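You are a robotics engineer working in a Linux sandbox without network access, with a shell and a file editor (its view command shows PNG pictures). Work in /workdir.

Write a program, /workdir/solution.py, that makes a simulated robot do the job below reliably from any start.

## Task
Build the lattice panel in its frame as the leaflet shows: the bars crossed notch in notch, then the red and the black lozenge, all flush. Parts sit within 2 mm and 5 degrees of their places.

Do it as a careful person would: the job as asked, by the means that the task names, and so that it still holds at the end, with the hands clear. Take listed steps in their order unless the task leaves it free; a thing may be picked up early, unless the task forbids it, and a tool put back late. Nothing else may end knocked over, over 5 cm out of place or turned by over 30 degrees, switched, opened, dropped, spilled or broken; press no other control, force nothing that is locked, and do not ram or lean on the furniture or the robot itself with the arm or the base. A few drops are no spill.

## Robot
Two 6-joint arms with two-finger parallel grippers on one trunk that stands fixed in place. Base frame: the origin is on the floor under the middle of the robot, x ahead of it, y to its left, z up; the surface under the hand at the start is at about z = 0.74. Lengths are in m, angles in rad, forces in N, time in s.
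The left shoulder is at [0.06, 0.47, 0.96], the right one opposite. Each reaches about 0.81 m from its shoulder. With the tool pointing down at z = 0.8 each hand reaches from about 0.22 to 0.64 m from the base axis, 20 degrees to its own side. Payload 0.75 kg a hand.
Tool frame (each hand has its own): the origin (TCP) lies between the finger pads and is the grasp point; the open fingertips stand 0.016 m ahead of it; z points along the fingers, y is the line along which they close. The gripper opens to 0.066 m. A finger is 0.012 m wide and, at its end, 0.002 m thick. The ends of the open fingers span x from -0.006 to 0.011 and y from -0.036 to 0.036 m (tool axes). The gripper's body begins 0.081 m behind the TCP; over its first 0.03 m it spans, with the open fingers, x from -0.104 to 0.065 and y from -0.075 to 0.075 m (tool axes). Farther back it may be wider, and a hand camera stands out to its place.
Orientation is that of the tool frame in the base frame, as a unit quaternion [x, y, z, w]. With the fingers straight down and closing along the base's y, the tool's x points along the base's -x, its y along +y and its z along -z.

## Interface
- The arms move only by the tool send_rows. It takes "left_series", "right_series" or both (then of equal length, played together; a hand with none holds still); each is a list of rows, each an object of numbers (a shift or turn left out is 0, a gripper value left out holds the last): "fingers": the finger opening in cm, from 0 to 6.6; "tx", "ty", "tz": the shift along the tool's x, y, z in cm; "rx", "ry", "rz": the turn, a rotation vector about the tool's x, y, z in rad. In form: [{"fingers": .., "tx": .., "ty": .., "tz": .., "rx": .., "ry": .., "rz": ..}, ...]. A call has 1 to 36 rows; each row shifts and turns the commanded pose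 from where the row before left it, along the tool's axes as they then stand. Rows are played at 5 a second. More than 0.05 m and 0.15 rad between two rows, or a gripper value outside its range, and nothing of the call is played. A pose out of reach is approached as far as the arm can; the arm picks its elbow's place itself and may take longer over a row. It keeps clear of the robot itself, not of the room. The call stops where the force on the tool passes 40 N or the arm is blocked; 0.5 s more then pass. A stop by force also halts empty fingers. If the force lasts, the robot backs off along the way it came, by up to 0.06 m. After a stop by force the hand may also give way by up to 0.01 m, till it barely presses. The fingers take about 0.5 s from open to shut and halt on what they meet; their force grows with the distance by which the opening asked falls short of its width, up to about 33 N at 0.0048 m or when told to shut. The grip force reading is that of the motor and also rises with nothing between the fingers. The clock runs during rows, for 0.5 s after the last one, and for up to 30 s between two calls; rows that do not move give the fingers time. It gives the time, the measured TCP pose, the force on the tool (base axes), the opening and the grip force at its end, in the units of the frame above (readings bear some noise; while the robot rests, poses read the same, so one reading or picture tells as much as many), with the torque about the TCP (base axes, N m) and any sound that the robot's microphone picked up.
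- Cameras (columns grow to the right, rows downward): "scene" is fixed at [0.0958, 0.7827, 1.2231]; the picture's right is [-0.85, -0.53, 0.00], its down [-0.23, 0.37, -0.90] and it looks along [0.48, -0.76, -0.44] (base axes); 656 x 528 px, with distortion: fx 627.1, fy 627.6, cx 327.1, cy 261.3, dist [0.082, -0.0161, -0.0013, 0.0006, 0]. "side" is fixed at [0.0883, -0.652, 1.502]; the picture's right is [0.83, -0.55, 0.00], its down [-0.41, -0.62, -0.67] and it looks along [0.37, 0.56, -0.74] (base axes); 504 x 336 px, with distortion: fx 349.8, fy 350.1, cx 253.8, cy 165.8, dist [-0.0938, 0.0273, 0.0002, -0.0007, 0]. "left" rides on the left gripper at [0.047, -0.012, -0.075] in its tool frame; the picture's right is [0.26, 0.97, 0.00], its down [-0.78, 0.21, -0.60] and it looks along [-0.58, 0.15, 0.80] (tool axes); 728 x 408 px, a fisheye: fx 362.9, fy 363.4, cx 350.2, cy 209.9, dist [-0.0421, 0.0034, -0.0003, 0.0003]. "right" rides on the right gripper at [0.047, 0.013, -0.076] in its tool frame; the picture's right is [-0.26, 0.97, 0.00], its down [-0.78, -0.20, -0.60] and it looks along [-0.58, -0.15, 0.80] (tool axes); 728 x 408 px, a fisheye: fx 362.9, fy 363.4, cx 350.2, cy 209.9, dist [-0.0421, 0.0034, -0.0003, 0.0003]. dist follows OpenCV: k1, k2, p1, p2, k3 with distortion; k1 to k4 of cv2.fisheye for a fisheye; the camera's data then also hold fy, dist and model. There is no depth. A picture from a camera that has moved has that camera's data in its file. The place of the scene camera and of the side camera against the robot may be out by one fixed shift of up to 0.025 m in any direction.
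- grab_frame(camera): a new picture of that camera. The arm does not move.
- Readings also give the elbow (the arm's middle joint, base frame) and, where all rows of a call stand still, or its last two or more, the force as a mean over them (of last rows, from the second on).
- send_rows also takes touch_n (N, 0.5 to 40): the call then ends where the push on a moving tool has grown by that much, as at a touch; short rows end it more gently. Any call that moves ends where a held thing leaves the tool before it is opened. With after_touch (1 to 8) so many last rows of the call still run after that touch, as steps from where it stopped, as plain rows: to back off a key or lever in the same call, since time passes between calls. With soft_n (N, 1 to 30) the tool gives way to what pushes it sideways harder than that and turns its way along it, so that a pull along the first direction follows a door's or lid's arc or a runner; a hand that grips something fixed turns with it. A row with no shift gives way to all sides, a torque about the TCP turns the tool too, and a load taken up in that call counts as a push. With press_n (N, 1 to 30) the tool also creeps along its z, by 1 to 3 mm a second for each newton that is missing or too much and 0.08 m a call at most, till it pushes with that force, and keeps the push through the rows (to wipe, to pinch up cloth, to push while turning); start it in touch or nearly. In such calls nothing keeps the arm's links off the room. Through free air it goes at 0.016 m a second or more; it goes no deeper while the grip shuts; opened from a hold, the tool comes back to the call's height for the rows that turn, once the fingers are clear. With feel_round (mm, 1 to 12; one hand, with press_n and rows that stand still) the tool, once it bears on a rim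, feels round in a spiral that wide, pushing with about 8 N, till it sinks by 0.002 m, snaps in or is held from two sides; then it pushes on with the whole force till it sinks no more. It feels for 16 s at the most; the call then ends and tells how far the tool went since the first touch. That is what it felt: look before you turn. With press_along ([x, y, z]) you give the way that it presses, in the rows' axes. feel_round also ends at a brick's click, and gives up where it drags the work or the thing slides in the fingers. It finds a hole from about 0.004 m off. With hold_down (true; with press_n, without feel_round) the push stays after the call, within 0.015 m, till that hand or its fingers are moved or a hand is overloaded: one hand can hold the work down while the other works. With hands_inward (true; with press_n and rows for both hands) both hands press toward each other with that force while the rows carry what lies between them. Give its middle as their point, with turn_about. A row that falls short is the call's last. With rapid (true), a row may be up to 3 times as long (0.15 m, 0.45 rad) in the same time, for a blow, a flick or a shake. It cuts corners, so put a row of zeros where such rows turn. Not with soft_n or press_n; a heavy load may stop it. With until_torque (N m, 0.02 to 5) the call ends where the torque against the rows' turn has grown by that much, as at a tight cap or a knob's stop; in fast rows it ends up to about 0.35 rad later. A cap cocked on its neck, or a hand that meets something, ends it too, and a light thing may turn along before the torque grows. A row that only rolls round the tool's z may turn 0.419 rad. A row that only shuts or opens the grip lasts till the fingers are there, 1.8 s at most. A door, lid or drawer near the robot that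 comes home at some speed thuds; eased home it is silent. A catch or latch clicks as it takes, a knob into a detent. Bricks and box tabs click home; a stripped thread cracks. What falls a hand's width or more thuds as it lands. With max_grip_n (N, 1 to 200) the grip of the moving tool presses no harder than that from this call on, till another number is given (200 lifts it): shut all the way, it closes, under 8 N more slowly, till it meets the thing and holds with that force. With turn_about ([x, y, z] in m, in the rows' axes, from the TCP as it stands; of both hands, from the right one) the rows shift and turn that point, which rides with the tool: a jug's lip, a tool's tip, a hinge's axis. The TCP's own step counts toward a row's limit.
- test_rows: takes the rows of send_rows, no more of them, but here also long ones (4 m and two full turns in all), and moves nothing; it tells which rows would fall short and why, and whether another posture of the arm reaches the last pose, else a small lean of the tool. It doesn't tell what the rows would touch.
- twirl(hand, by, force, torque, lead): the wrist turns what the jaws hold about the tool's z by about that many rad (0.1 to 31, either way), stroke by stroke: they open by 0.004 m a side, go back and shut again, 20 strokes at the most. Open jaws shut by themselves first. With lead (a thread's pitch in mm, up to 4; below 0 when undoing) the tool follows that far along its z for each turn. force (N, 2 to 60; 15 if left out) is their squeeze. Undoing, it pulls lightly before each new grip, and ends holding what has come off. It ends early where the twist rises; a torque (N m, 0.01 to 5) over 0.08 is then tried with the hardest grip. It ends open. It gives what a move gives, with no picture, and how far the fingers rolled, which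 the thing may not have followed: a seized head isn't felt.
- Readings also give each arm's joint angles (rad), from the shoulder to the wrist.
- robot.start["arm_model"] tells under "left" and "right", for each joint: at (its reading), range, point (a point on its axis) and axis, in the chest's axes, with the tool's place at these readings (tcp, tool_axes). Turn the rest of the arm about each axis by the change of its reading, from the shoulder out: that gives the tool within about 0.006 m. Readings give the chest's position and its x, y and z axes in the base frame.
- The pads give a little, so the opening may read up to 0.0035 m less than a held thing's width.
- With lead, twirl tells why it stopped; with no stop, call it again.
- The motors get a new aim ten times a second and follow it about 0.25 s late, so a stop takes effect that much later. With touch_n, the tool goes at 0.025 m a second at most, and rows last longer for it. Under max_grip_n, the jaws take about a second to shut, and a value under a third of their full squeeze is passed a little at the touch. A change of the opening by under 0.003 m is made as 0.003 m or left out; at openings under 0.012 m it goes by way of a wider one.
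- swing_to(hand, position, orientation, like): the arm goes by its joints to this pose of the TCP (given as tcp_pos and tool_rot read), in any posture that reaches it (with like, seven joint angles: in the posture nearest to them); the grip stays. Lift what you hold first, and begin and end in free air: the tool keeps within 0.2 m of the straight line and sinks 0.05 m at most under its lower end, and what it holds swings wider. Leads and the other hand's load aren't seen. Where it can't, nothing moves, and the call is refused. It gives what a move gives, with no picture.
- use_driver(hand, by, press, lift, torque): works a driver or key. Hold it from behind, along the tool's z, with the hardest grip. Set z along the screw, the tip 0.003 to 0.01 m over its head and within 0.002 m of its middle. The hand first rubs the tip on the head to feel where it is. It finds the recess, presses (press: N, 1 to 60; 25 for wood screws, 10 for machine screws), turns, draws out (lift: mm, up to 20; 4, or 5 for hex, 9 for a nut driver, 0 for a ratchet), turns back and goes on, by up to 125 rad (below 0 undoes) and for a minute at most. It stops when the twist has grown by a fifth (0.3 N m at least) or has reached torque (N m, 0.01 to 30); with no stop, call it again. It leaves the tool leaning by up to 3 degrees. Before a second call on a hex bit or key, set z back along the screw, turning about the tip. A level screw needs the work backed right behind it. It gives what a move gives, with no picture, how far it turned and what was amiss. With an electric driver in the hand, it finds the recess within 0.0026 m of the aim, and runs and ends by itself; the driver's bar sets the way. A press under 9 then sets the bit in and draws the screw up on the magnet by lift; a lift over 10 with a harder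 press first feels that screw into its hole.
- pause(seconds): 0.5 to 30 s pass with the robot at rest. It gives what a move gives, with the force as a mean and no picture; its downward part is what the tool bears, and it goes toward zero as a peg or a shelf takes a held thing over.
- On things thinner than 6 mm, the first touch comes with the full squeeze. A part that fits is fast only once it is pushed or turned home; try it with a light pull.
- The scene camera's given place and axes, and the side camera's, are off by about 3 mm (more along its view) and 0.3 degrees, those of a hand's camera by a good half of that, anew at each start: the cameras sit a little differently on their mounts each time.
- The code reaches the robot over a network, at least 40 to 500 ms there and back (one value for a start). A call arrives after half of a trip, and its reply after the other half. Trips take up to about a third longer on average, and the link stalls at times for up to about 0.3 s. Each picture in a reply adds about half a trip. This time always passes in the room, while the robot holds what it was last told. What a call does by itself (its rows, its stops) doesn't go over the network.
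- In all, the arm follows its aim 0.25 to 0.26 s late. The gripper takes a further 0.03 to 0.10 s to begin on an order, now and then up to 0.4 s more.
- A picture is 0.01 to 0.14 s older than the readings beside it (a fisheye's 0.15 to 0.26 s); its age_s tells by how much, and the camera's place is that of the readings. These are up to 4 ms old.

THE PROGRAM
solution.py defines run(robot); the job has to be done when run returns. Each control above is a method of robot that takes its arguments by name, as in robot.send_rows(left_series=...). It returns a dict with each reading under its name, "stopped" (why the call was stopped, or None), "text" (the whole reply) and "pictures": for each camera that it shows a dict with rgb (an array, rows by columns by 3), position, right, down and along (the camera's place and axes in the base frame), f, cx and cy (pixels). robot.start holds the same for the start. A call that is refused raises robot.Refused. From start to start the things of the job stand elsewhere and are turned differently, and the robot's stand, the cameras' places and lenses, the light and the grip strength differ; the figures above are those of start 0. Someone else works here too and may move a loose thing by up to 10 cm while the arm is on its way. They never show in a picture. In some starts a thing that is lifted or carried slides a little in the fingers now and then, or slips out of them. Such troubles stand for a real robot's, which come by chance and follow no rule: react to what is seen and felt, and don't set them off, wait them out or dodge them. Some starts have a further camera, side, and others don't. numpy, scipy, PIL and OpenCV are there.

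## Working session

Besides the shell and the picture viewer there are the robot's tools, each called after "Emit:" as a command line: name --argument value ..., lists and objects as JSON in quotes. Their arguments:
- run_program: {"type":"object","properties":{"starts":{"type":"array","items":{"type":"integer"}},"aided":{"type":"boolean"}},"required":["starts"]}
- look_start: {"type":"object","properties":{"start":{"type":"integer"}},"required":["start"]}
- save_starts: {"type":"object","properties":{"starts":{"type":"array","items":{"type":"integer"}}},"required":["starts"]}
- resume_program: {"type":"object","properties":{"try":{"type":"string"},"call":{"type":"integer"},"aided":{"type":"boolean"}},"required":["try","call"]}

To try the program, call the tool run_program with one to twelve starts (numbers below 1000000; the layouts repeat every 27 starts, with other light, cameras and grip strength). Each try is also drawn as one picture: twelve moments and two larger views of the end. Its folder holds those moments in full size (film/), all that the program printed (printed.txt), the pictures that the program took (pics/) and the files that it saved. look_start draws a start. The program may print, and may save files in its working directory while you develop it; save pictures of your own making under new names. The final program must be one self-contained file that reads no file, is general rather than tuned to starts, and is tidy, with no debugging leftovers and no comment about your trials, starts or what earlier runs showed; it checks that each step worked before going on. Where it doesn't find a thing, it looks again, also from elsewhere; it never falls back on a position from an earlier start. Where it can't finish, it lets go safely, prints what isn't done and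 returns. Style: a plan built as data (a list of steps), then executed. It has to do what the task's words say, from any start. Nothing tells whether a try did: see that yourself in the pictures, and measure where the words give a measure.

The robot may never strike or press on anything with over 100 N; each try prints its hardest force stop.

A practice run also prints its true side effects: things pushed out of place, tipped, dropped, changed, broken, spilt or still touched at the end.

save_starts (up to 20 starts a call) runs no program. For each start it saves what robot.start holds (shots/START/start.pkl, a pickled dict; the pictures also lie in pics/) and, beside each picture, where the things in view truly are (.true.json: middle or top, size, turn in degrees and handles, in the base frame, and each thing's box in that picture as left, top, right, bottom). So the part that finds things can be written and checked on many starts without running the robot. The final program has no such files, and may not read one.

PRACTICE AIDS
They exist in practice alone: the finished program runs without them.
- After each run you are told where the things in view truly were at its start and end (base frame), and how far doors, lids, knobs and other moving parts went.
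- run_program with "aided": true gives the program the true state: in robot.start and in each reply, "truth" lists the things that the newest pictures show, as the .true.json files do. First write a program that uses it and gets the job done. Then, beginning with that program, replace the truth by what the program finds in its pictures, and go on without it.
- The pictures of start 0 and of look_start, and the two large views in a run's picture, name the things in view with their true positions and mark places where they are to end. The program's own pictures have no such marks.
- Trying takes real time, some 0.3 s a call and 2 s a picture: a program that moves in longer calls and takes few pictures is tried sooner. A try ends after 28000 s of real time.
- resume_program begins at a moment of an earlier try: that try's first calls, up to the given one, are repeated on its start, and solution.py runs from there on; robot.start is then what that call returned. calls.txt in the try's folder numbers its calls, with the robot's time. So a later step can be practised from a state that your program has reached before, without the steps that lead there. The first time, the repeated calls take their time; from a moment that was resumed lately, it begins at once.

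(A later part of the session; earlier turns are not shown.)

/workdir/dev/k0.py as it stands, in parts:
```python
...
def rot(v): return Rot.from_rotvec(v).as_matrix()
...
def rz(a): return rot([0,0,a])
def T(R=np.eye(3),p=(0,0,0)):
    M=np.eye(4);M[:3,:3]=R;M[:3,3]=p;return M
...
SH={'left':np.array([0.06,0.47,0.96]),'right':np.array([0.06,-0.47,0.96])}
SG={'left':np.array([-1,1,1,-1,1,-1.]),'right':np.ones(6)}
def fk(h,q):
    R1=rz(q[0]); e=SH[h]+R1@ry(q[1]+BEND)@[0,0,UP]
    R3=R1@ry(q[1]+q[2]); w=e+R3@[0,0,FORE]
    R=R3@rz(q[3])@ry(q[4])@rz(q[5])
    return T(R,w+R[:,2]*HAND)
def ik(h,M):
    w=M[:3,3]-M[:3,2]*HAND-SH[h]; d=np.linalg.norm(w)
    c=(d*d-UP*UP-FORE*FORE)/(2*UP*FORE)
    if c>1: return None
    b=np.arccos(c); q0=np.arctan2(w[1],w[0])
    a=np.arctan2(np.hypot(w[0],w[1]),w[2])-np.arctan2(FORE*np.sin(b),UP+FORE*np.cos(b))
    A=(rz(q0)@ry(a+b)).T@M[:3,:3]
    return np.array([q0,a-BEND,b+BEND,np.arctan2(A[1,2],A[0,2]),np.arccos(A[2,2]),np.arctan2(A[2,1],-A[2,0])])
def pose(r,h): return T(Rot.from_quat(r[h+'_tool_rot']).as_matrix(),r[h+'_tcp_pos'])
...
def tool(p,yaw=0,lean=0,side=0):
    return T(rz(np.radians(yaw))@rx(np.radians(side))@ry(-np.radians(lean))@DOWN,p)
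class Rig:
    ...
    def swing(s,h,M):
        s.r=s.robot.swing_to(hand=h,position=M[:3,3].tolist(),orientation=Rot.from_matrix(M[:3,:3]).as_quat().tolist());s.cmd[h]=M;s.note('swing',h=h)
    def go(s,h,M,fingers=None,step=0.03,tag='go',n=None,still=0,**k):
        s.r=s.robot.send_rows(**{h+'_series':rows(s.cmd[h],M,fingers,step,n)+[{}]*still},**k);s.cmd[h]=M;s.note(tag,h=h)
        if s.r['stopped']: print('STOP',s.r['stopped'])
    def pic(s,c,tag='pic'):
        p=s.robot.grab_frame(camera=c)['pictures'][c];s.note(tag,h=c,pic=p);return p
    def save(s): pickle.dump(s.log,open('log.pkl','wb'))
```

View /workdir/v/b.png

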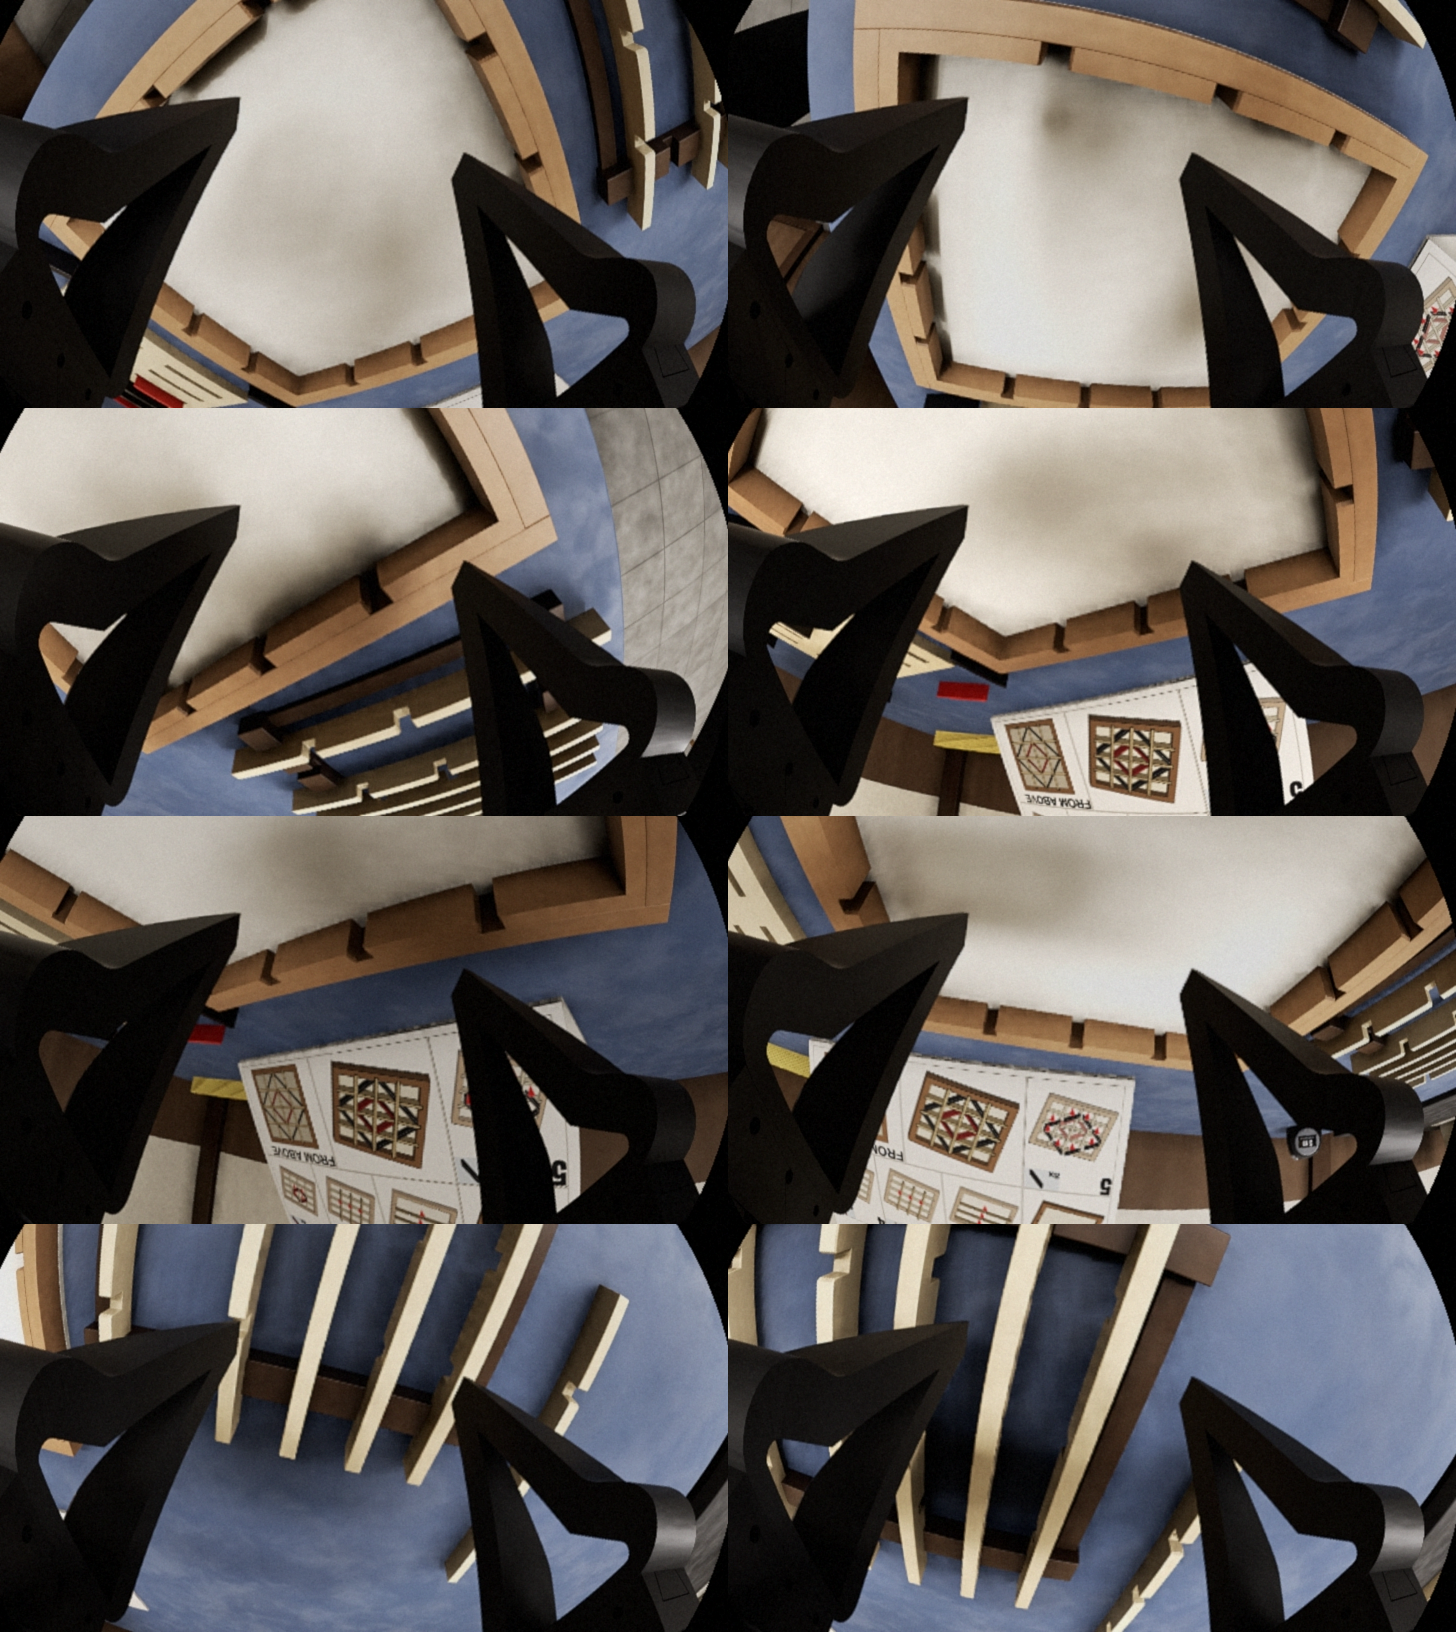

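View /workdir/v/a.png

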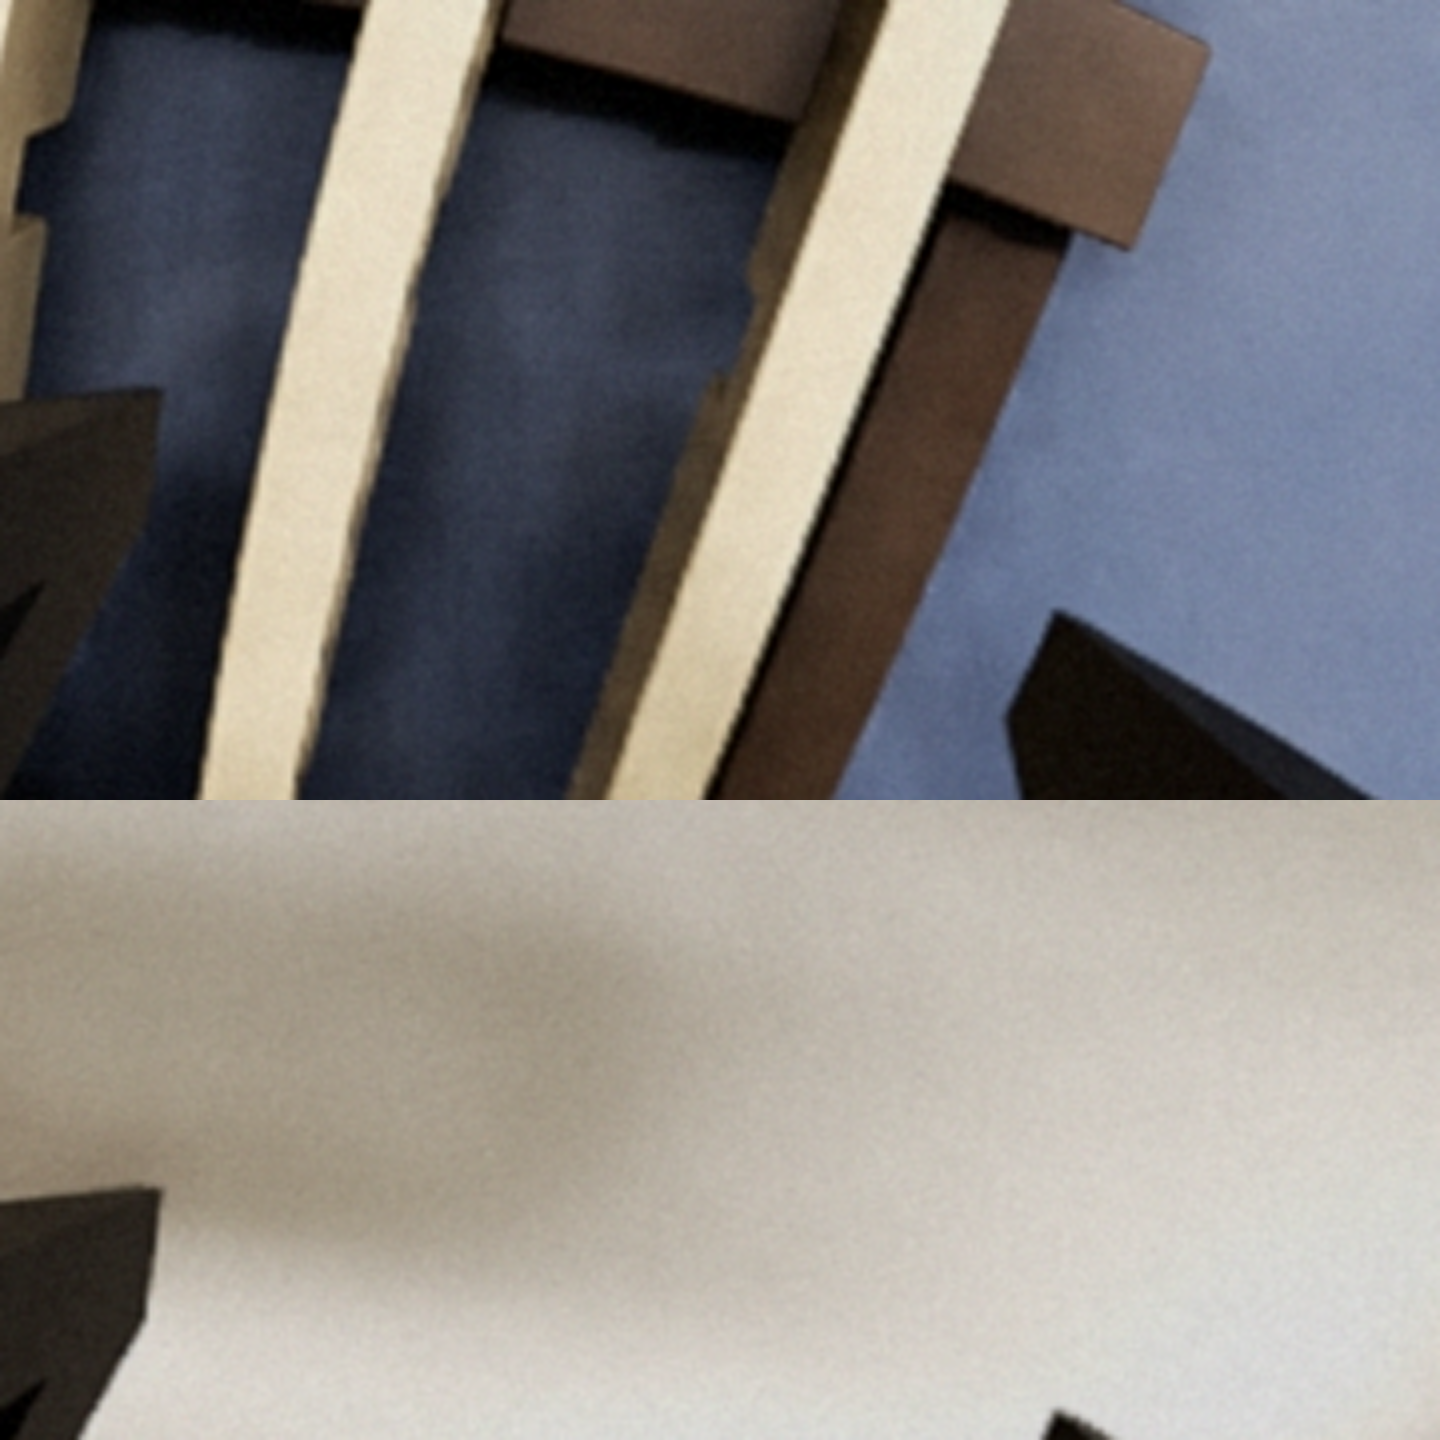

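```bash
cd /workdir; cat > dev/v0.py <<'E'
import cv2
def inv(M): return T(M[:3,:3].T,-M[:3,:3].T@M[:3,3])
def app(M,P): return P@M[:3,:3].T+M[:3,3]
def unit(v): return v/np.linalg.norm(v,axis=-1,keepdims=True)
def nudge(M,d): return T(rot(d[3:])@M[:3,:3],M[:3,3]+d[:3])
def gap(A,B): return np.r_[A[:3,3]-B[:3,3],Rot.from_matrix(A[:3,:3]@B[:3,:3].T).as_rotvec()]
class View:
    def __init__(s,p):
        s.rgb=p['rgb'];s.K=np.array([p['f'],p['fy']]);s.c=np.array([p['cx'],p['cy']]);s.k=p['dist']
        u,_,vt=np.linalg.svd(np.array([p['right'],p['down'],p['along']]).T)
        s.read=T(u@vt,p['position']);s.pose=s.read.copy()
        s.img=s.rgb.astype(np.float32)
        b=cv2.GaussianBlur(s.img,(0,0),0.9)+6
        L=np.log(b);s.rg=L[...,0]-L[...,1];s.gb=L[...,1]-L[...,2];s.v=b.max(2)
        sg=lambda x:np.clip(x+0.5,0,1)
        s.maps={'frame':sg((s.rg-0.17)/0.1)*sg((s.gb-0.2)/0.15)*sg((s.v-40)/20)*sg((0.7-s.rg)/0.2)}
    def px(s,P):
        C=(P-s.pose[:3,3])@s.pose[:3,:3];r=np.hypot(C[...,0],C[...,1])+1e-12;t=np.arctan2(r,C[...,2]);t2=t*t
        d=t*(1+t2*(s.k[0]+t2*(s.k[1]+t2*(s.k[2]+t2*s.k[3]))))
        return C[...,:2]*(d/r)[...,None]*s.K+s.c
    def ray(s,uv):
        m=(np.asarray(uv,float)-s.c)/s.K;d=np.linalg.norm(m,axis=-1)+1e-12;t=d.copy()
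        for _ in range(8):
            t2=t*t;t=d/(1+t2*(s.k[0]+t2*(s.k[1]+t2*(s.k[2]+t2*s.k[3]))))
        return np.concatenate([m*(np.sin(t)/d)[...,None],np.cos(t)[...,None]],-1)@s.pose[:3,:3].T
    def plane(s,uv,z):
        r=s.ray(uv);return s.pose[:3,3]+r*((z-s.pose[2,3])/r[...,2])[...,None]
def samp(im,uv):
    sh=uv.shape[:-1];uv=uv.reshape(sh[0],-1,2).astype(np.float32)
    o=cv2.remap(im,uv[...,0],uv[...,1],cv2.INTER_LINEAR,borderMode=cv2.BORDER_REPLICATE)
    return o.reshape(sh+im.shape[2:])
def frame_edges(o=0.132,i=0.112,w=0.0045,dn=0.008,p=0.058,h=0.020,step=0.004):
    E=[];X,Y,Z=np.eye(3)
    def add(a,b,n1,n2,tag,st=step):
        a,b=np.array(a,float),np.array(b,float);n=max(1,int(np.linalg.norm(b-a)/st))
        for t in (np.arange(n)+.5)/n:
            for k in range(4):
                R=rz(k*np.pi/2);E.append((R@(a+(b-a)*t),R@unit(b-a),R@n1,R@n2,tag))
    add((o,-o,0),(o,o,0),Z,X,0)
    c=[-i,-p-w,-p+w,-w,w,p-w,p+w,i]
    for k in range(4):
        add((i,c[2*k]+.002,0),(i,c[2*k+1]-.002,0),Z,-X,1)
        add((i,c[2*k]+.002,-h),(i,c[2*k+1]-.002,-h),-Z,-X,2)
    for y in (-p,0,p):
        for sg in(1,-1):
            add((i+.001,y+sg*w,0),(i+dn-.001,y+sg*w,0),Z,-sg*Y,3,.002)
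            add((i,y+sg*w,-.002),(i,y+sg*w,-h+.002),-X,-sg*Y,4,.003)
        add((i+dn,y-w+.001,0),(i+dn,y+w-.001,0),Z,-X,5,.002)
    return [np.array([e[k] for e in E]) for k in range(5)]
def fitframe(v,F,E,radii=(45,25,12,6,3,2.5),dbg=None):
    P,Tn,N1,N2=app(F,E[0]),*[e@F[:3,:3].T for e in E[1:4]];tag=E[4]
    for rad in radii:
        e=v.pose[:3,3]-P;f1=(e*N1).sum(1)>0;f2=(e*N2).sum(1)>0
        uv=v.px(P);t=unit(v.px(P+Tn*1e-4)-uv);n=np.c_[-t[:,1],t[:,0]]
        out=v.px(P+(N1+N2)*1e-4)-uv;n*=np.sign((out*n).sum(1))[:,None]
        sil=f1^f2;ok=(f1|f2)&(uv[:,0]>3)&(uv[:,0]<724)&(uv[:,1]>3)&(uv[:,1]<404)&(np.linalg.norm(uv-v.c,axis=1)<350)
        if rad>4:
            ok&=sil&(tag<3);s=np.arange(-rad-4,rad+4.1,1.)
            S=uv[:,None]+n[:,None]*s[None,:,None];m=samp(v.maps['frame'],S);V=samp(v.v,S)
            k=np.r_[np.ones(4),0,-np.ones(4)]/4
            sc=cv2.filter2D(m,-1,k[None])*(np.roll(V,-4,1)>55)-0.25*np.abs(s)/rad;sc[:,:4]=sc[:,-4:]=-1
            j=sc.argmax(1);d=s[j];ok&=sc.max(1)>0.35
        else:
            s=np.arange(-rad-2,rad+2.1,.5);S=uv[:,None]+n[:,None]*s[None,:,None];I=samp(v.img,S)
            I=(I+samp(v.img,S+t[:,None])+samp(v.img,S-t[:,None]))/3
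            G=np.linalg.norm(np.roll(I,-2,1)-np.roll(I,2,1),axis=2);G[:,:3]=G[:,-3:]=0
            j=G[:,4:-4].argmax(1)+4;ii=np.arange(len(j));a,b,c=G[ii,j-1],G[ii,j],G[ii,j+1]
            d=s[j]+.5*np.clip(.5*(a-c)/(a-2*b+c-1e-6),-1,1);ok&=(b>18)&(b>=a)&(b>=c)
            m=samp(v.maps['frame'],S);ok&=np.maximum(m[:,0],m[:,-1])>.5
            ok&=(np.minimum(samp(v.v,S)[:,0],samp(v.v,S)[:,-1])>40)|(tag>=3)
        q=uv+n*d[:,None];Pk,qk,nk=P[ok],q[ok],n[ok]
        for it in range(6):
            u=v.px(Pk);r=((u-qk)*nk).sum(1)
            g=np.stack([((v.px(Pk+a*1e-5)-u)*nk).sum(1)/1e-5 for a in np.eye(3)],1)
            J=-np.c_[g,np.cross(Pk-v.pose[:3,3],g)]
            sc=max(0.5,rad/(1.5+it));w=1/(1+(r/sc)**2)**2/sc**2/4*np.where(tag[ok]==2,0.1 if rad<4 else 1,1)
            W=np.diag(1/np.array([.01]*3+[.08]*3)**2);H=J.T@(J*w[:,None])+W
            v.pose=nudge(v.pose,-np.linalg.solve(H,J.T@(w*r)+W@gap(v.pose,v.read)))
    r=((v.px(Pk)-qk)*nk).sum(1)
    return dict(r=r,tag=tag[ok],q=qk,H=H,sil=sil[ok],g=g,P=Pk,n=nk,idx=np.where(ok)[0])
def draw(v,P,col=(0,255,0),im=None,z=2):
    if im is None: im=cv2.resize(v.rgb[...,::-1],None,fx=z,fy=z,interpolation=cv2.INTER_CUBIC)
    for u in (v.px(P) if P.shape[1]==3 else P):
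        if abs(u).max()<2000: cv2.circle(im,(int((u[0]+.5)*z*8-4),int((u[1]+.5)*z*8-4)),8,col,-1,cv2.LINE_AA,3)
    return im
E
cat > dev/a1.py <<'E'
exec(open('dev/k0.py').read());exec(open('dev/v0.py').read())
np.set_printoptions(precision=2,suppress=True,linewidth=160)
L=pickle.load(open('runs/005_start0/log.pkl','rb'))
P=[l for l in L if l['tag']=='pic']
F=T(rz(np.radians(2)),[.483,0,.764]);E=frame_edges();ims=[];out=[]
for k,l in enumerate(P):
    v=View(l['pic']);o=fitframe(v,F,E);h=l['h']
    d=gap(v.pose,v.read);good=abs(o['r'])<1
    X=inv(pose(l['r'],h))@v.read
    dt=gap(v.pose@inv(X),pose(l['r'],h))
    print(k,h[0],dt[:3]*1e3,np.degrees(d[3:]),good.sum(),len(good),o['r'][good].std().round(2),np.array([np.median(o['r'][o['tag']==t]) if (o['tag']==t).any() else 0 for t in range(6)]),np.delete(l['r'][h+'_joint angles'],2)*SG[h])
    ims.append(draw(v,o['q'][good],(0,0,255),draw(v,app(F,E[0]),z=1),z=1))
    out.append((h,v.read,v.pose,o['H'],good.sum(),l['r']))
pickle.dump(out,open('v/cal0.pkl','wb'))
cv2.imwrite('v/b.png',np.vstack([np.hstack([ims[i],ims[i+1]]) for i in (0,2,6,8)]))
E
python3 dev/a1.py 2>&1 | grep -v Warn
```

```text
  ret = _var(a, axis=axis, dtype=dtype, out=out, ddof=ddof,
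  arrmean = um.true_divide(arrmean, div, out=arrmean,
  ret = ret.dtype.type(ret / rcount)
0 l [ 0.2  -0.87 -1.51] [-0.54 -0.12 -2.1 ] 408 427 0.28 [-0.03 -0.07  0.17  0.14 -0.4  -0.04] [-0.85  0.76  0.82  0.    1.6  -0.85]
1 l [ 0.12 -0.73 -0.19] [-0.54 -0.22 -1.94] 402 419 0.3 [-0.02 -0.11  0.18  0.47 -0.36  0.24] [-0.85  0.81  1.03  0.    1.32 -0.85]
2 l [ 0.29 -2.19 -0.15] [-0.47 -0.29 -1.9 ] 372 394 0.3 [-0.02 -0.05  0.25  0.55 -0.25  0.36] [-0.85  0.84  1.07  0.    1.24 -0.07]
3 l [-0.76 -2.78 -0.39] [-0.58 -0.29 -1.89] 363 392 0.3 [-0.01 -0.05  0.23  1.12 -0.28  0.35] [-0.79  0.84  1.14  0.    1.21  0.78]
4 l [-2.52 -2.9  -0.75] [-0.69 -0.22 -1.83] 226 245 0.32 [ 0.   -0.03  0.28  0.59 -0.14  0.14] [-0.79  0.83  1.13  0.    1.21  1.57]
5 l [-1.29  0.   -0.18] [-0.35 -0.09 -1.94] 169 184 0.28 [-0.02 -0.04 -0.04  0.93 -0.24  0.32] [-0.82  0.81  1.19 -0.    1.18 -1.6 ]
6 l [-5.25 -0.93  0.62] [-0.48  1.05 -1.21] 46 50 0.22 [ 0.06 -0.    0.1  -0.12  0.05  1.15] [-0.82  0.81  1.19 -0.    1.18 -2.39]
7 l [ 0.66 -0.47  0.9 ] [ 0.25 -1.16 -1.68] 302 315 0.32 [ 0.02 -0.05  0.3   0.61 -0.39  0.37] [-0.79  0.84  1.16 -0.    0.74  0.01]
8 l [-0.11  0.7   1.7 ] [ 0.62 -1.57 -1.35] 225 243 0.31 [ 0.07 -0.15  0.36  0.23 -0.37  0.32] [-0.71  0.92  1.05 -0.08  0.59  0.13]
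9 l [-0.98 -1.26  1.51] [-0.18 -1.6  -1.03] 259 293 0.33 [-0.03 -0.03  0.18  0.27 -0.47  0.26] [-0.64  0.9   1.08 -0.42  0.97  1.13]
10 l [-2.37  0.   -0.3 ] [ 0.72 -0.31 -2.02] 250 270 0.3 [-0.05  0.06  0.18  0.16 -0.46  0.42] [-1.02  1.01  0.85  0.5   1.06 -1.21]
11 l [ 1.21  0.53 -0.15] [-0.39 -1.13 -1.69] 333 356 0.31 [ 0.01 -0.06  0.25  0.5  -0.55  0.24] [-0.78  0.93  0.87 -0.26  1.15 -0.7 ]
12 l [-1.64 -4.17 -1.57] [-0.6   0.66 -1.75] 168 207 0.31 [-0.05 -0.14  2.03  0.18  0.06  0.22] [-0.85  0.67  1.2   0.23  1.57  0.69]
13 l [-0.66 -4.95  0.06] [-0.58 -0.37 -1.91] 472 494 0.3 [-0.08 -0.14  0.28  0.38 -0.32  0.1 ] [-0.82  0.4   1.61  0.01  1.17  0.75]
14 l [-1.64 -5.07  1.36] [-0.53 -0.46 -1.93] 391 402 0.3 [-0.11 -0.02  0.28  0.13 -0.22  0.01] [-0.63  0.08  1.71  0.    1.38  0.94]
15 l [-3.03 -3.1   1.15] [-0.47 -0.56 -1.6 ] 383 400 0.29 [-0.09 -0.07  0.18  0.08 -0.3   0.23] [-0.37  0.41  1.23  0.    1.52  1.73]
16 l [ 2.74 -3.21 -0.74] [-0.32 -0.53 -1.74] 26 27 0.07 [-0.01 -0.01  0.    0.07  2.31  0.  ] [-0.37  0.58  1.52 -0.    1.05 -0.36]
17 l [ 0.  0. -0.] [0. 0. 0.] 0 0 nan [0 0 0 0 0 0] [-0.32  0.42  1.97 -0.    0.78 -0.32]
18 l [-0.88 -2.05  0.64] [-0.41 -0.51 -1.99] 68 72 0.24 [-0.03 -0.07 -0.3  -0.55  0.04 -0.31] [-0.46  0.11  1.68 -0.    1.39 -0.45]
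19 r [-1.22  1.6  -1.28] [ 0.71  1.4  -0.2 ] 429 444 0.28 [-0.02 -0.03  0.28  0.3  -0.33 -0.09] [0.85 0.75 0.82 0.   1.6  0.85]
20 r [-1.01  1.2  -0.64] [ 0.77  1.27 -0.6 ] 397 416 0.32 [ 0.    0.06  0.24  0.46 -0.35  0.2 ] [0.85 0.81 1.03 0.   1.32 0.85]
21 r [-2.29 -0.24 -0.67] [ 0.66  1.04 -0.94] 317 364 0.3 [-0.05  0.05  0.13  0.57 -0.34  0.25] [ 0.85  0.84  1.07 -0.    1.24  0.07]
22 r [-4.4  -1.44  0.39] [ 0.53  0.7  -0.91] 234 271 0.4 [-0.08  0.    0.32 -0.69 -1.58  0.4 ] [ 0.79  0.84  1.13  0.    1.22 -0.78]
23 r [ 1.07 -1.61 -0.51] [ 0.74  1.01 -0.79] 234 262 0.35 [-0.21  0.    0.   -0.03 -0.19  0.28] [ 0.79  0.84  1.13 -0.    1.21 -1.56]
24 r [ 0.48  1.88 -0.95] [ 0.59  1.12 -0.83] 137 156 0.36 [ 0.02  0.01  0.38 -1.59 -0.62 -0.09] [0.82 0.81 1.19 0.   1.18 1.61]
25 r [ 1.82  1.48 -0.76] [ 1.03  1.11 -0.86] 152 165 0.31 [ 0.05  0.1   0.23  0.88 -0.51 -0.01] [ 0.82  0.81  1.19 -0.    1.19  2.39]
26 r [ 0.3  -0.85 -1.43] [ 0.83  1.   -0.89] 296 308 0.3 [ 0.    0.03  0.21  0.62 -0.3   0.21] [ 0.79  0.83  1.16 -0.    0.73  0.  ]
27 r [ 0.3  -1.31 -0.52] [ 0.69  0.84 -1.18] 220 233 0.35 [ 0.   -0.03  0.2   0.45 -0.4   0.32] [ 0.71  0.92  1.05  0.07  0.59 -0.12]
28 r [ 1.05 -0.5   0.38] [ 1.05  0.84 -0.71] 342 366 0.33 [-0.03  0.03  0.27  0.09 -0.31  0.33] [ 0.64  0.91  1.08  0.41  0.98 -1.13]
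29 r [-0.31 -1.28 -3.61] [ 0.71  1.28 -0.51] 299 312 0.33 [ 0.01 -0.02  0.3   0.45 -0.32  0.36] [ 1.02  1.    0.86 -0.5   1.06  1.22]
30 r [-0.09  0.96  0.74] [ 0.96  1.08 -0.4 ] 341 361 0.3 [ 0.01  0.03  0.3   0.9  -0.44  0.31] [0.78 0.93 0.87 0.27 1.15 0.7 ]
31 r [-9.98 -3.18  3.38] [ 1.16  0.76 -0.78] 110 148 0.46 [-0.05 -0.59 -0.72  0.11 -0.41  0.07] [ 0.85  0.67  1.2  -0.23  1.58 -0.69]
32 r [-0.65 -1.3  -0.5 ] [ 0.57  1.02 -0.97] 413 433 0.29 [-0.03  0.06  0.26  0.44 -0.05  0.1 ] [ 0.82  0.4   1.61 -0.01  1.18 -0.75]
33 r [-0.85  0.65  0.1 ] [ 0.96  0.89 -0.54] 377 402 0.28 [-0.09  0.07  0.26  0.1  -0.12  0.05] [ 0.64  0.09  1.7  -0.01  1.38 -0.94]
34 r [-12.92  -1.28   5.94] [0.8  1.1  0.09] 213 236 0.29 [ 0.01  0.07  0.14  0.17 -0.28 -2.38] [ 0.37  0.41  1.24 -0.    1.51 -1.72]
35 r [-0.65  2.05  0.46] [ 0.93  0.58 -1.21] 28 31 0.2 [-0.   -0.06  0.    0.04 -1.37  0.07] [0.37 0.58 1.52 0.   1.05 0.36]
36 r [0. 0. 0.] [0. 0. 0.] 0 0 nan [0 0 0 0 0 0] [0.32 0.42 1.97 0.   0.79 0.32]
37 r [-2.25  1.76 -0.71] [ 1.53  1.46 -0.18] 75 90 0.23 [-0.02 -0.03  0.26 -0.02 -1.81  0.19] [0.46 0.11 1.67 0.   1.4  0.45]
```

View /workdir/v/b.png

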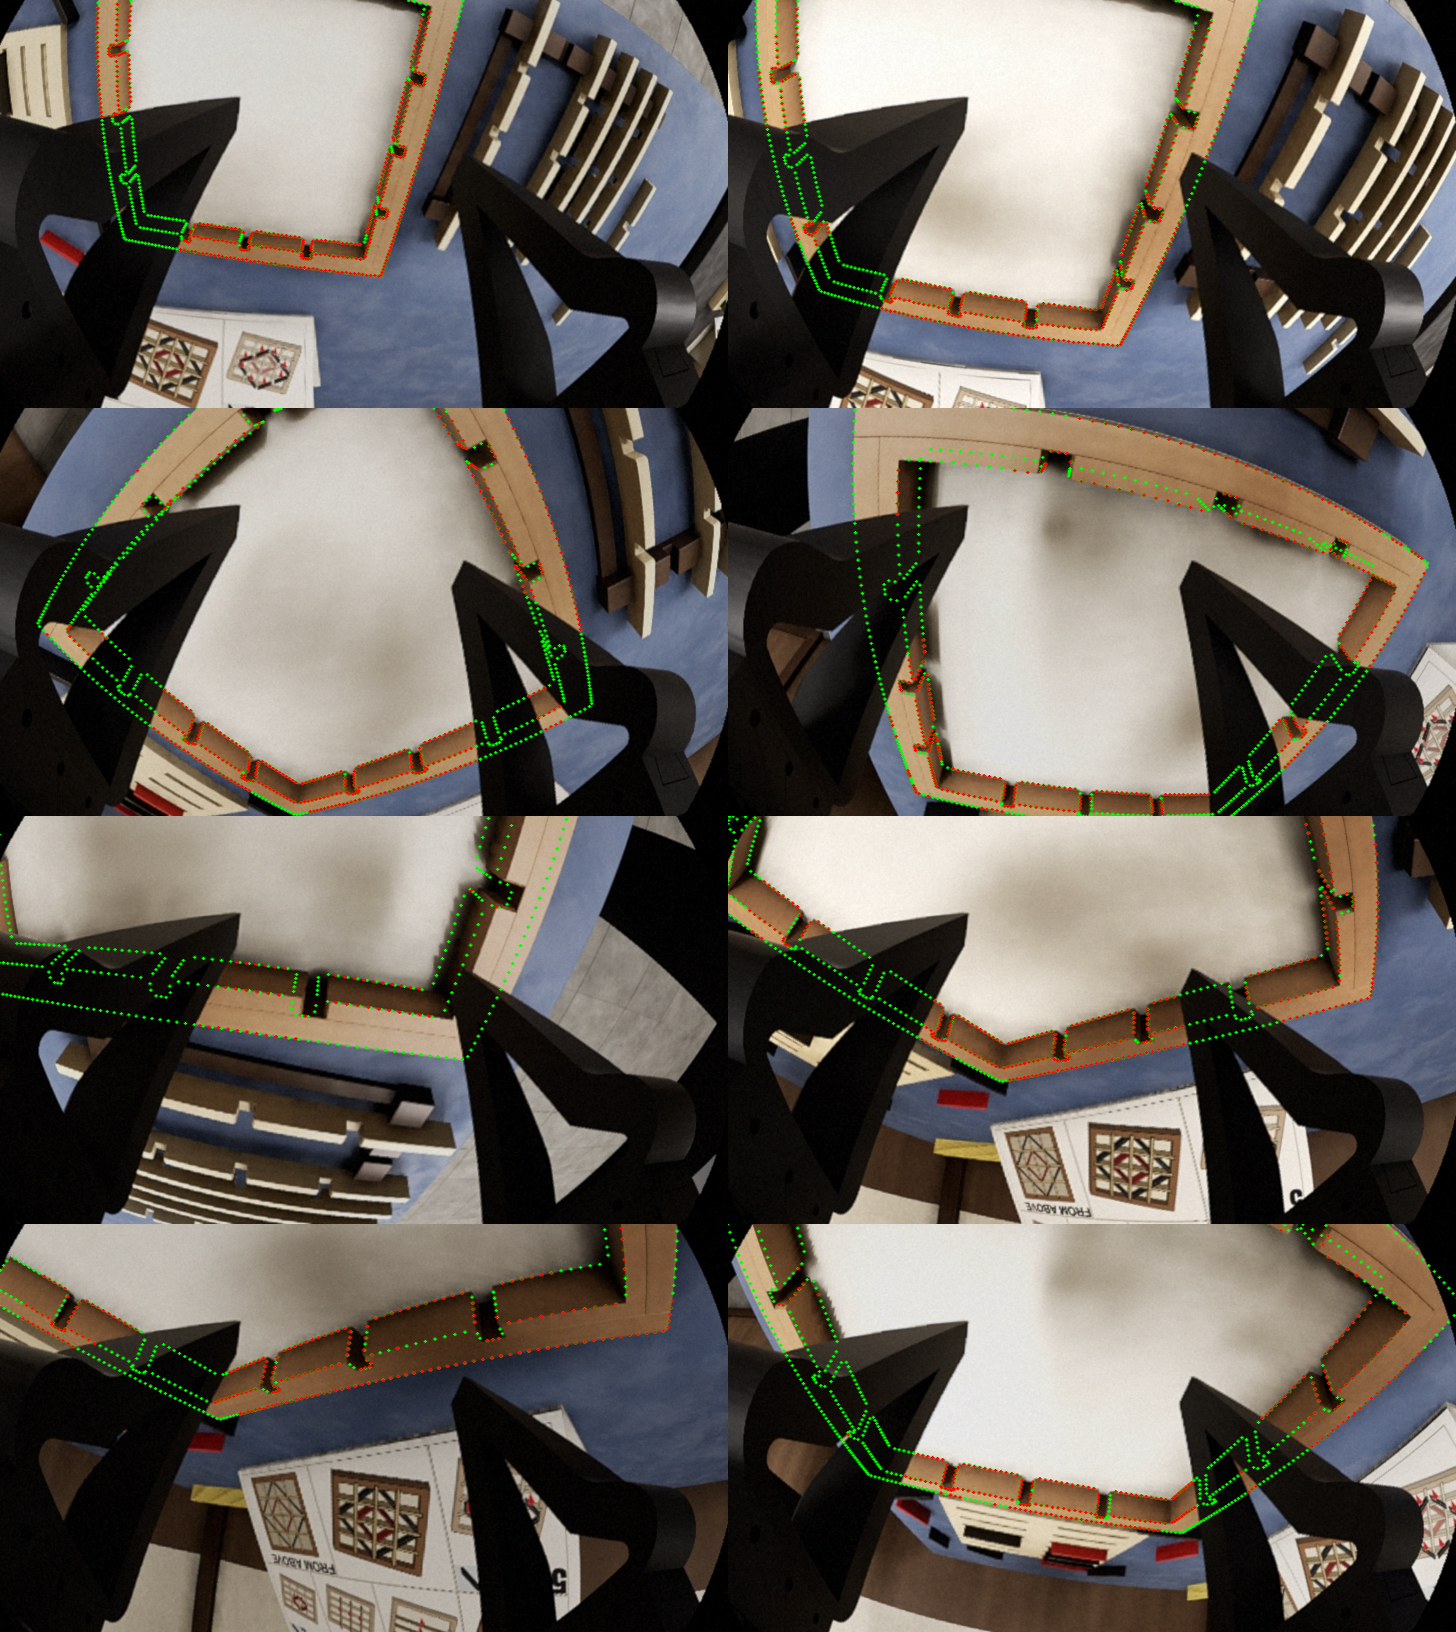

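```bash
cd /workdir; cat > dev/a2.py <<'E'
exec(open('dev/k0.py').read());exec(open('dev/v0.py').read())
from scipy.optimize import least_squares
np.set_printoptions(precision=2,suppress=True,linewidth=160)
D=pickle.load(open('v/cal0.pkl','rb'))
for h in SH:
    S=[d for k,d in enumerate(D) if d[0]==h and d[4]>200 and k not in(22,34,12)]
    Xs=[inv(pose(d[5],h))@d[1] for d in S]
    X=T(Rot.from_matrix([x[:3,:3] for x in Xs]).mean().as_matrix(),np.mean([x[:3,3] for x in Xs],0));print(X[:3,3]*1e3,Rot.from_matrix(X[:3,:3]).as_rotvec().round(5).tolist(),np.std([gap(x,X) for x in Xs],0)*1e3)
    Q=[ik(h,d[1]@inv(X)) for d in S]
    def pred(x,q):
        e=x[:6].copy()
        return fk(h,q+e)@nudge(X,x[6:12])
    def res(x,show=False):
        o=[]
        F=T(rz(x[14]),[x[12],x[13],0]);C=T(p=[.483,0,0])
        for d,q in zip(S,Q):
            g=gap(C@F@inv(C)@d[2]@inv(X),pred(x,q)@inv(X));o.append(g/np.array([.0005]*3+[.002]*3))
            if show:
                print(g[:3]*1e3,g[3:]*1e3,q)
        return np.r_[np.concatenate(o),x[:6]/.03,x[6:9]/.0015,x[9:12]/.003,x[12:14]/.0004,x[14]/.005]
    r=least_squares(res,np.zeros(15));print(h,r.x*1e3);res(r.x,True)
E
python3 dev/a2.py;python3 -c "
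exec(open('dev/k0.py').read())
import cv2
L=pickle.load(open('runs/005_start0/log.pkl','rb'))
P=[l for l in L if l['tag']=='pic']
c=lambda i,x,y:cv2.resize(np.clip(255*(P[i]['pic']['rgb'][y:y+80,x:x+80,::-1]/255.)**0.7,0,255).astype(np.uint8),None,fx=6,fy=6,interpolation=cv2.INTER_CUBIC)
cv2.imwrite('v/a.png',np.vstack([np.hstack([c(6,275,135),c(6,460,40),c(5,335,140)]),np.hstack([c(8,450,50),c(17,170,10),c(5,360,280)])]))
"
```

```text
[ 46.86 -12.67 -75.98] [-0.54412, -0.41829, 1.26344] [0.27 0.33 0.22 1.06 0.94 0.95]
left [ -1.69   1.99   4.9   -2.58 -16.43  43.93  -1.6    1.19  -2.32  -1.77  -0.79   0.3    0.93  -0.86 -12.04]
[-0.31  0.55 -1.24] [-1.22  1.98 -2.85] [-0.86  0.77  0.82  0.    1.6  -0.85]
[-0.    0.16 -0.04] [-2.04  1.27 -0.73] [-0.85  0.81  1.03  0.    1.32 -0.85]
[-0.1   0.14 -0.04] [ 0.16  1.11 -0.11] [-0.85  0.84  1.07  0.    1.24 -0.06]
[-0.04  0.66 -0.21] [ 0.17  0.73 -0.12] [-0.79  0.84  1.14  0.    1.21  0.78]
[-0.23  0.94 -0.6 ] [-0.74  0.84  0.88] [-0.79  0.84  1.13  0.    1.21  1.57]
[ 0.81 -0.11 -0.33] [-0.44 -0.71 -0.98] [-0.79  0.84  1.15 -0.    0.74  0.  ]
[ 0.27 -0.29  0.16] [ 0.59 -2.48 -0.32] [-0.71  0.93  1.05 -0.08  0.59  0.13]
[-1.29 -0.35  0.79] [ 3.09 -1.89  4.24] [-0.64  0.9   1.08 -0.42  0.97  1.13]
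[-0.98  0.82 -0.66] [-1.57 -4.8  -1.06] [-1.02  1.01  0.85  0.5   1.06 -1.21]
[0.12 0.01 0.15] [-0.13 -0.02 -2.79] [-0.79  0.93  0.87 -0.26  1.15 -0.71]
[ 0.65 -0.6  -0.  ] [ 0.1  -0.95 -0.45] [-0.82  0.4   1.61  0.    1.17  0.75]
[ 0.03 -0.61  1.24] [-0.12 -0.49 -0.42] [-0.63  0.08  1.71  0.    1.38  0.94]
[-0.38  0.    1.22] [-0.26 -0.77  5.81] [-0.37  0.41  1.22  0.    1.52  1.73]
[ 47.73  11.86 -75.63] [-0.44878, -0.58203, 1.75827] [0.64 0.6  0.2  0.65 0.94 0.82]
right [-8.36  2.58 -3.2  25.21  2.53 -0.54  1.15  1.06  0.18  0.81  1.75 -0.15 -0.11 -0.07 -3.18]
[ 0.08  0.34 -0.71] [-1.98  2.5   0.89] [ 0.85  0.75  0.82 -0.    1.6   0.85]
[ 0.13  0.01 -0.03] [-0.44  0.82  0.51] [ 0.85  0.8   1.03 -0.    1.32  0.85]
[-0.88 -0.16  0.  ] [-0.94 -1.65 -3.51] [ 0.85  0.84  1.07 -0.    1.24  0.07]
[ 0.59 -0.18  0.17] [-1.44  1.64  0.52] [ 0.79  0.83  1.14 -0.    1.21 -1.56]
[ 0.21  0.19 -0.09] [ 1.56 -0.69 -0.38] [ 0.79  0.83  1.17 -0.    0.73  0.  ]
[-0.5   0.17  0.89] [-2.55 -2.41 -5.85] [ 0.71  0.92  1.06  0.08  0.59 -0.12]
[0.1  0.47 0.06] [2.24 0.25 1.63] [ 0.64  0.9   1.09  0.42  0.97 -1.13]
[ 0.1  -0.42 -0.22] [ 2.26 -0.54  4.46] [ 1.02  1.    0.86 -0.5   1.06  1.22]
[ 0.1  -0.16 -0.06] [ 1.24 -1.23  2.09] [0.78 0.93 0.87 0.27 1.15 0.7 ]
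[ 0.26 -0.65 -0.07] [-2.63  0.71 -1.79] [ 0.82  0.4   1.61 -0.01  1.17 -0.75]
[-0.01  0.51  0.31] [-0.21  0.31  0.39] [ 0.63  0.08  1.7  -0.    1.38 -0.93]
```

View /workdir/v/a.png

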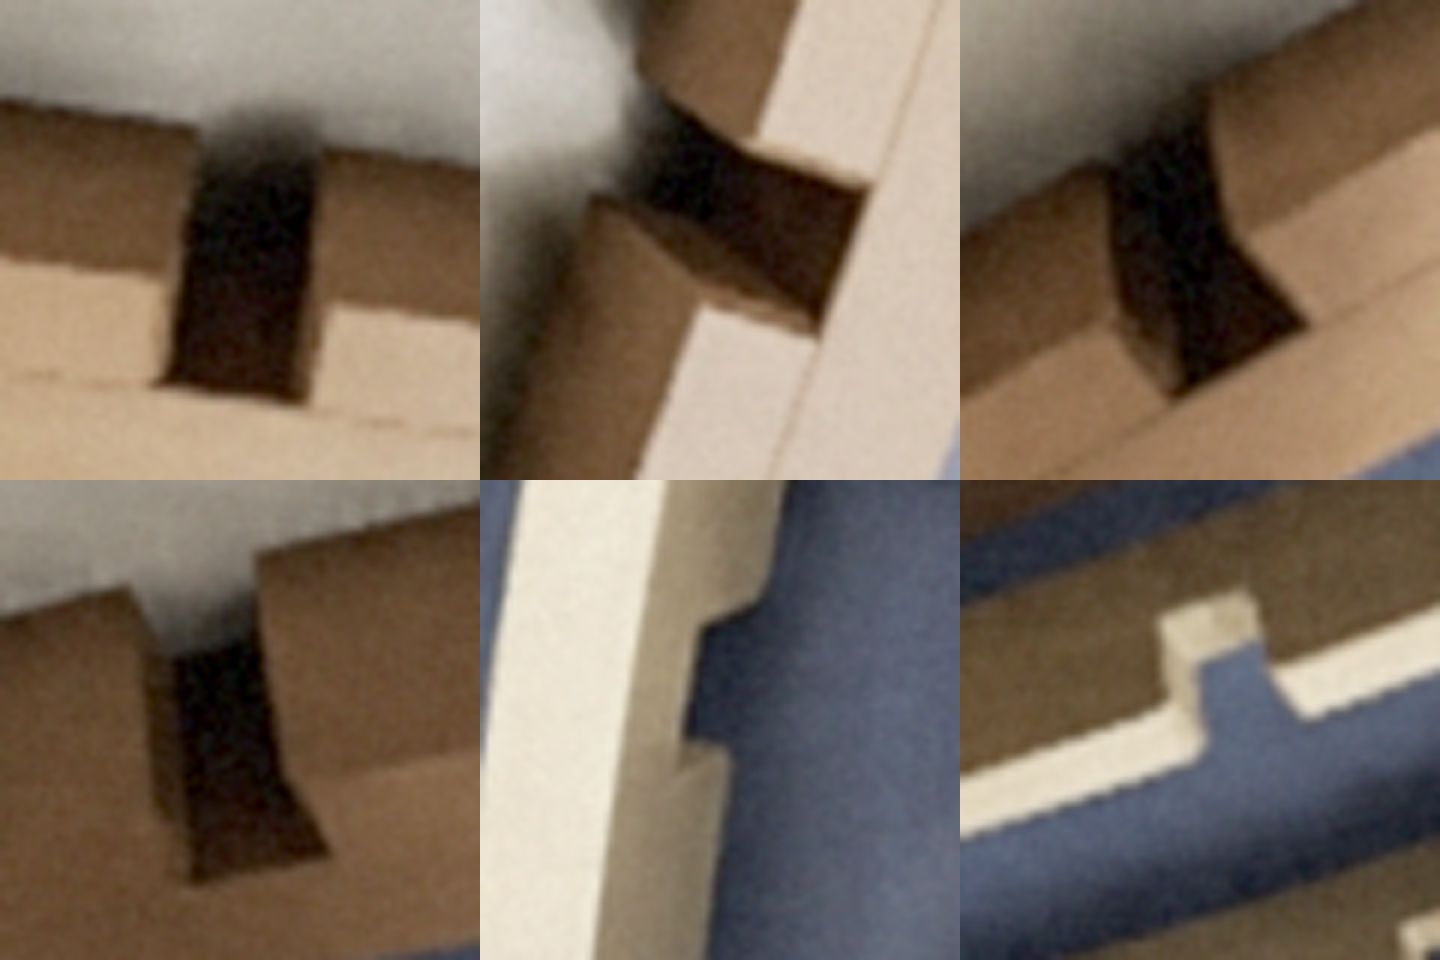

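```bash
cd /workdir; cat >> dev/k0.py <<'E'
def reach(g,h,M,fingers=None,n=2,step=0.03):
    g.go(h,M,fingers,step=step)
    for i in range(n):
        q=ik(h,g.cmd[h])+ik(h,M)-ik(h,pose(g.r,h));g.go(h,fk(h,q))
E
cat > dev/e3.py <<'E'
def run(robot):
    g=Rig(robot)
    for h,sg in (('left',1),('right',-1)):
        o='left' if h=='right' else 'right'
        g.go(o,tool([0.3,-0.35*sg,1.0],0,0))
        g.swing(h,tool([0.44,0.04*sg,0.80],-45*sg,10))
        for f in (6.6,5,3.5,2.4,1.6,0.8,0):
            g.go(h,g.cmd[h],f,still=4);g.pic(h,'fing')
        if h=='left':
            for yaw in (0,90):
                g.go(h,tool([0.40,0.06,0.86],yaw,0),2.4)
                g.swing(o,tool([0.40,-0.2,0.92],90,45));g.go(o,g.cmd[o],still=2);g.pic(o,'other')
            g.go(o,tool([0.3,-0.35*sg,1.0],0,0))
        g.go(h,tool([0.40,0.06*sg,0.9],0,0))
    h='right'
    for p,yaw,lean in (((.361,-.271,.83),-69,0),((.361,-.271,.79),-69,0),((.376,-.194,.80),34,0),((.376,-.194,.81),124,0),((.458,-.283,.80),0,0),((.458,-.283,.81),90,0),((.562,-.283,.80),0,0),((.562,-.283,.81),-90,0)):
        reach(g,h,tool(p,yaw,lean),2.4,n=1);g.go(h,g.cmd[h],still=1);g.pic(h,'slat')
        g.go(h,T(p=[0,0,0.03])@g.cmd[h])
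    g.go(h,tool([0.3,-0.35,1.0],0,0))
    h='left'
    reach(g,h,tool([0.40,0.02,0.80],0,0),0)
    reach(g,h,tool([0.40,0.02,0.771],0,0),0)
    for i in range(10):
        g.go(h,T(p=[-0.005,0,0])@g.cmd[h],still=2);print(g.r['left_tcp_pos'],g.r['left_mean force'],g.r['stopped'])
        if g.r['stopped']: break
    g.go(h,T(p=[0.01,0,0])@g.cmd[h]);g.go(h,T(p=[0,0,0.1])@g.cmd[h])
    g.save()
E
cat dev/k0.py dev/e3.py > solution.py
```

```text
(no output)
```

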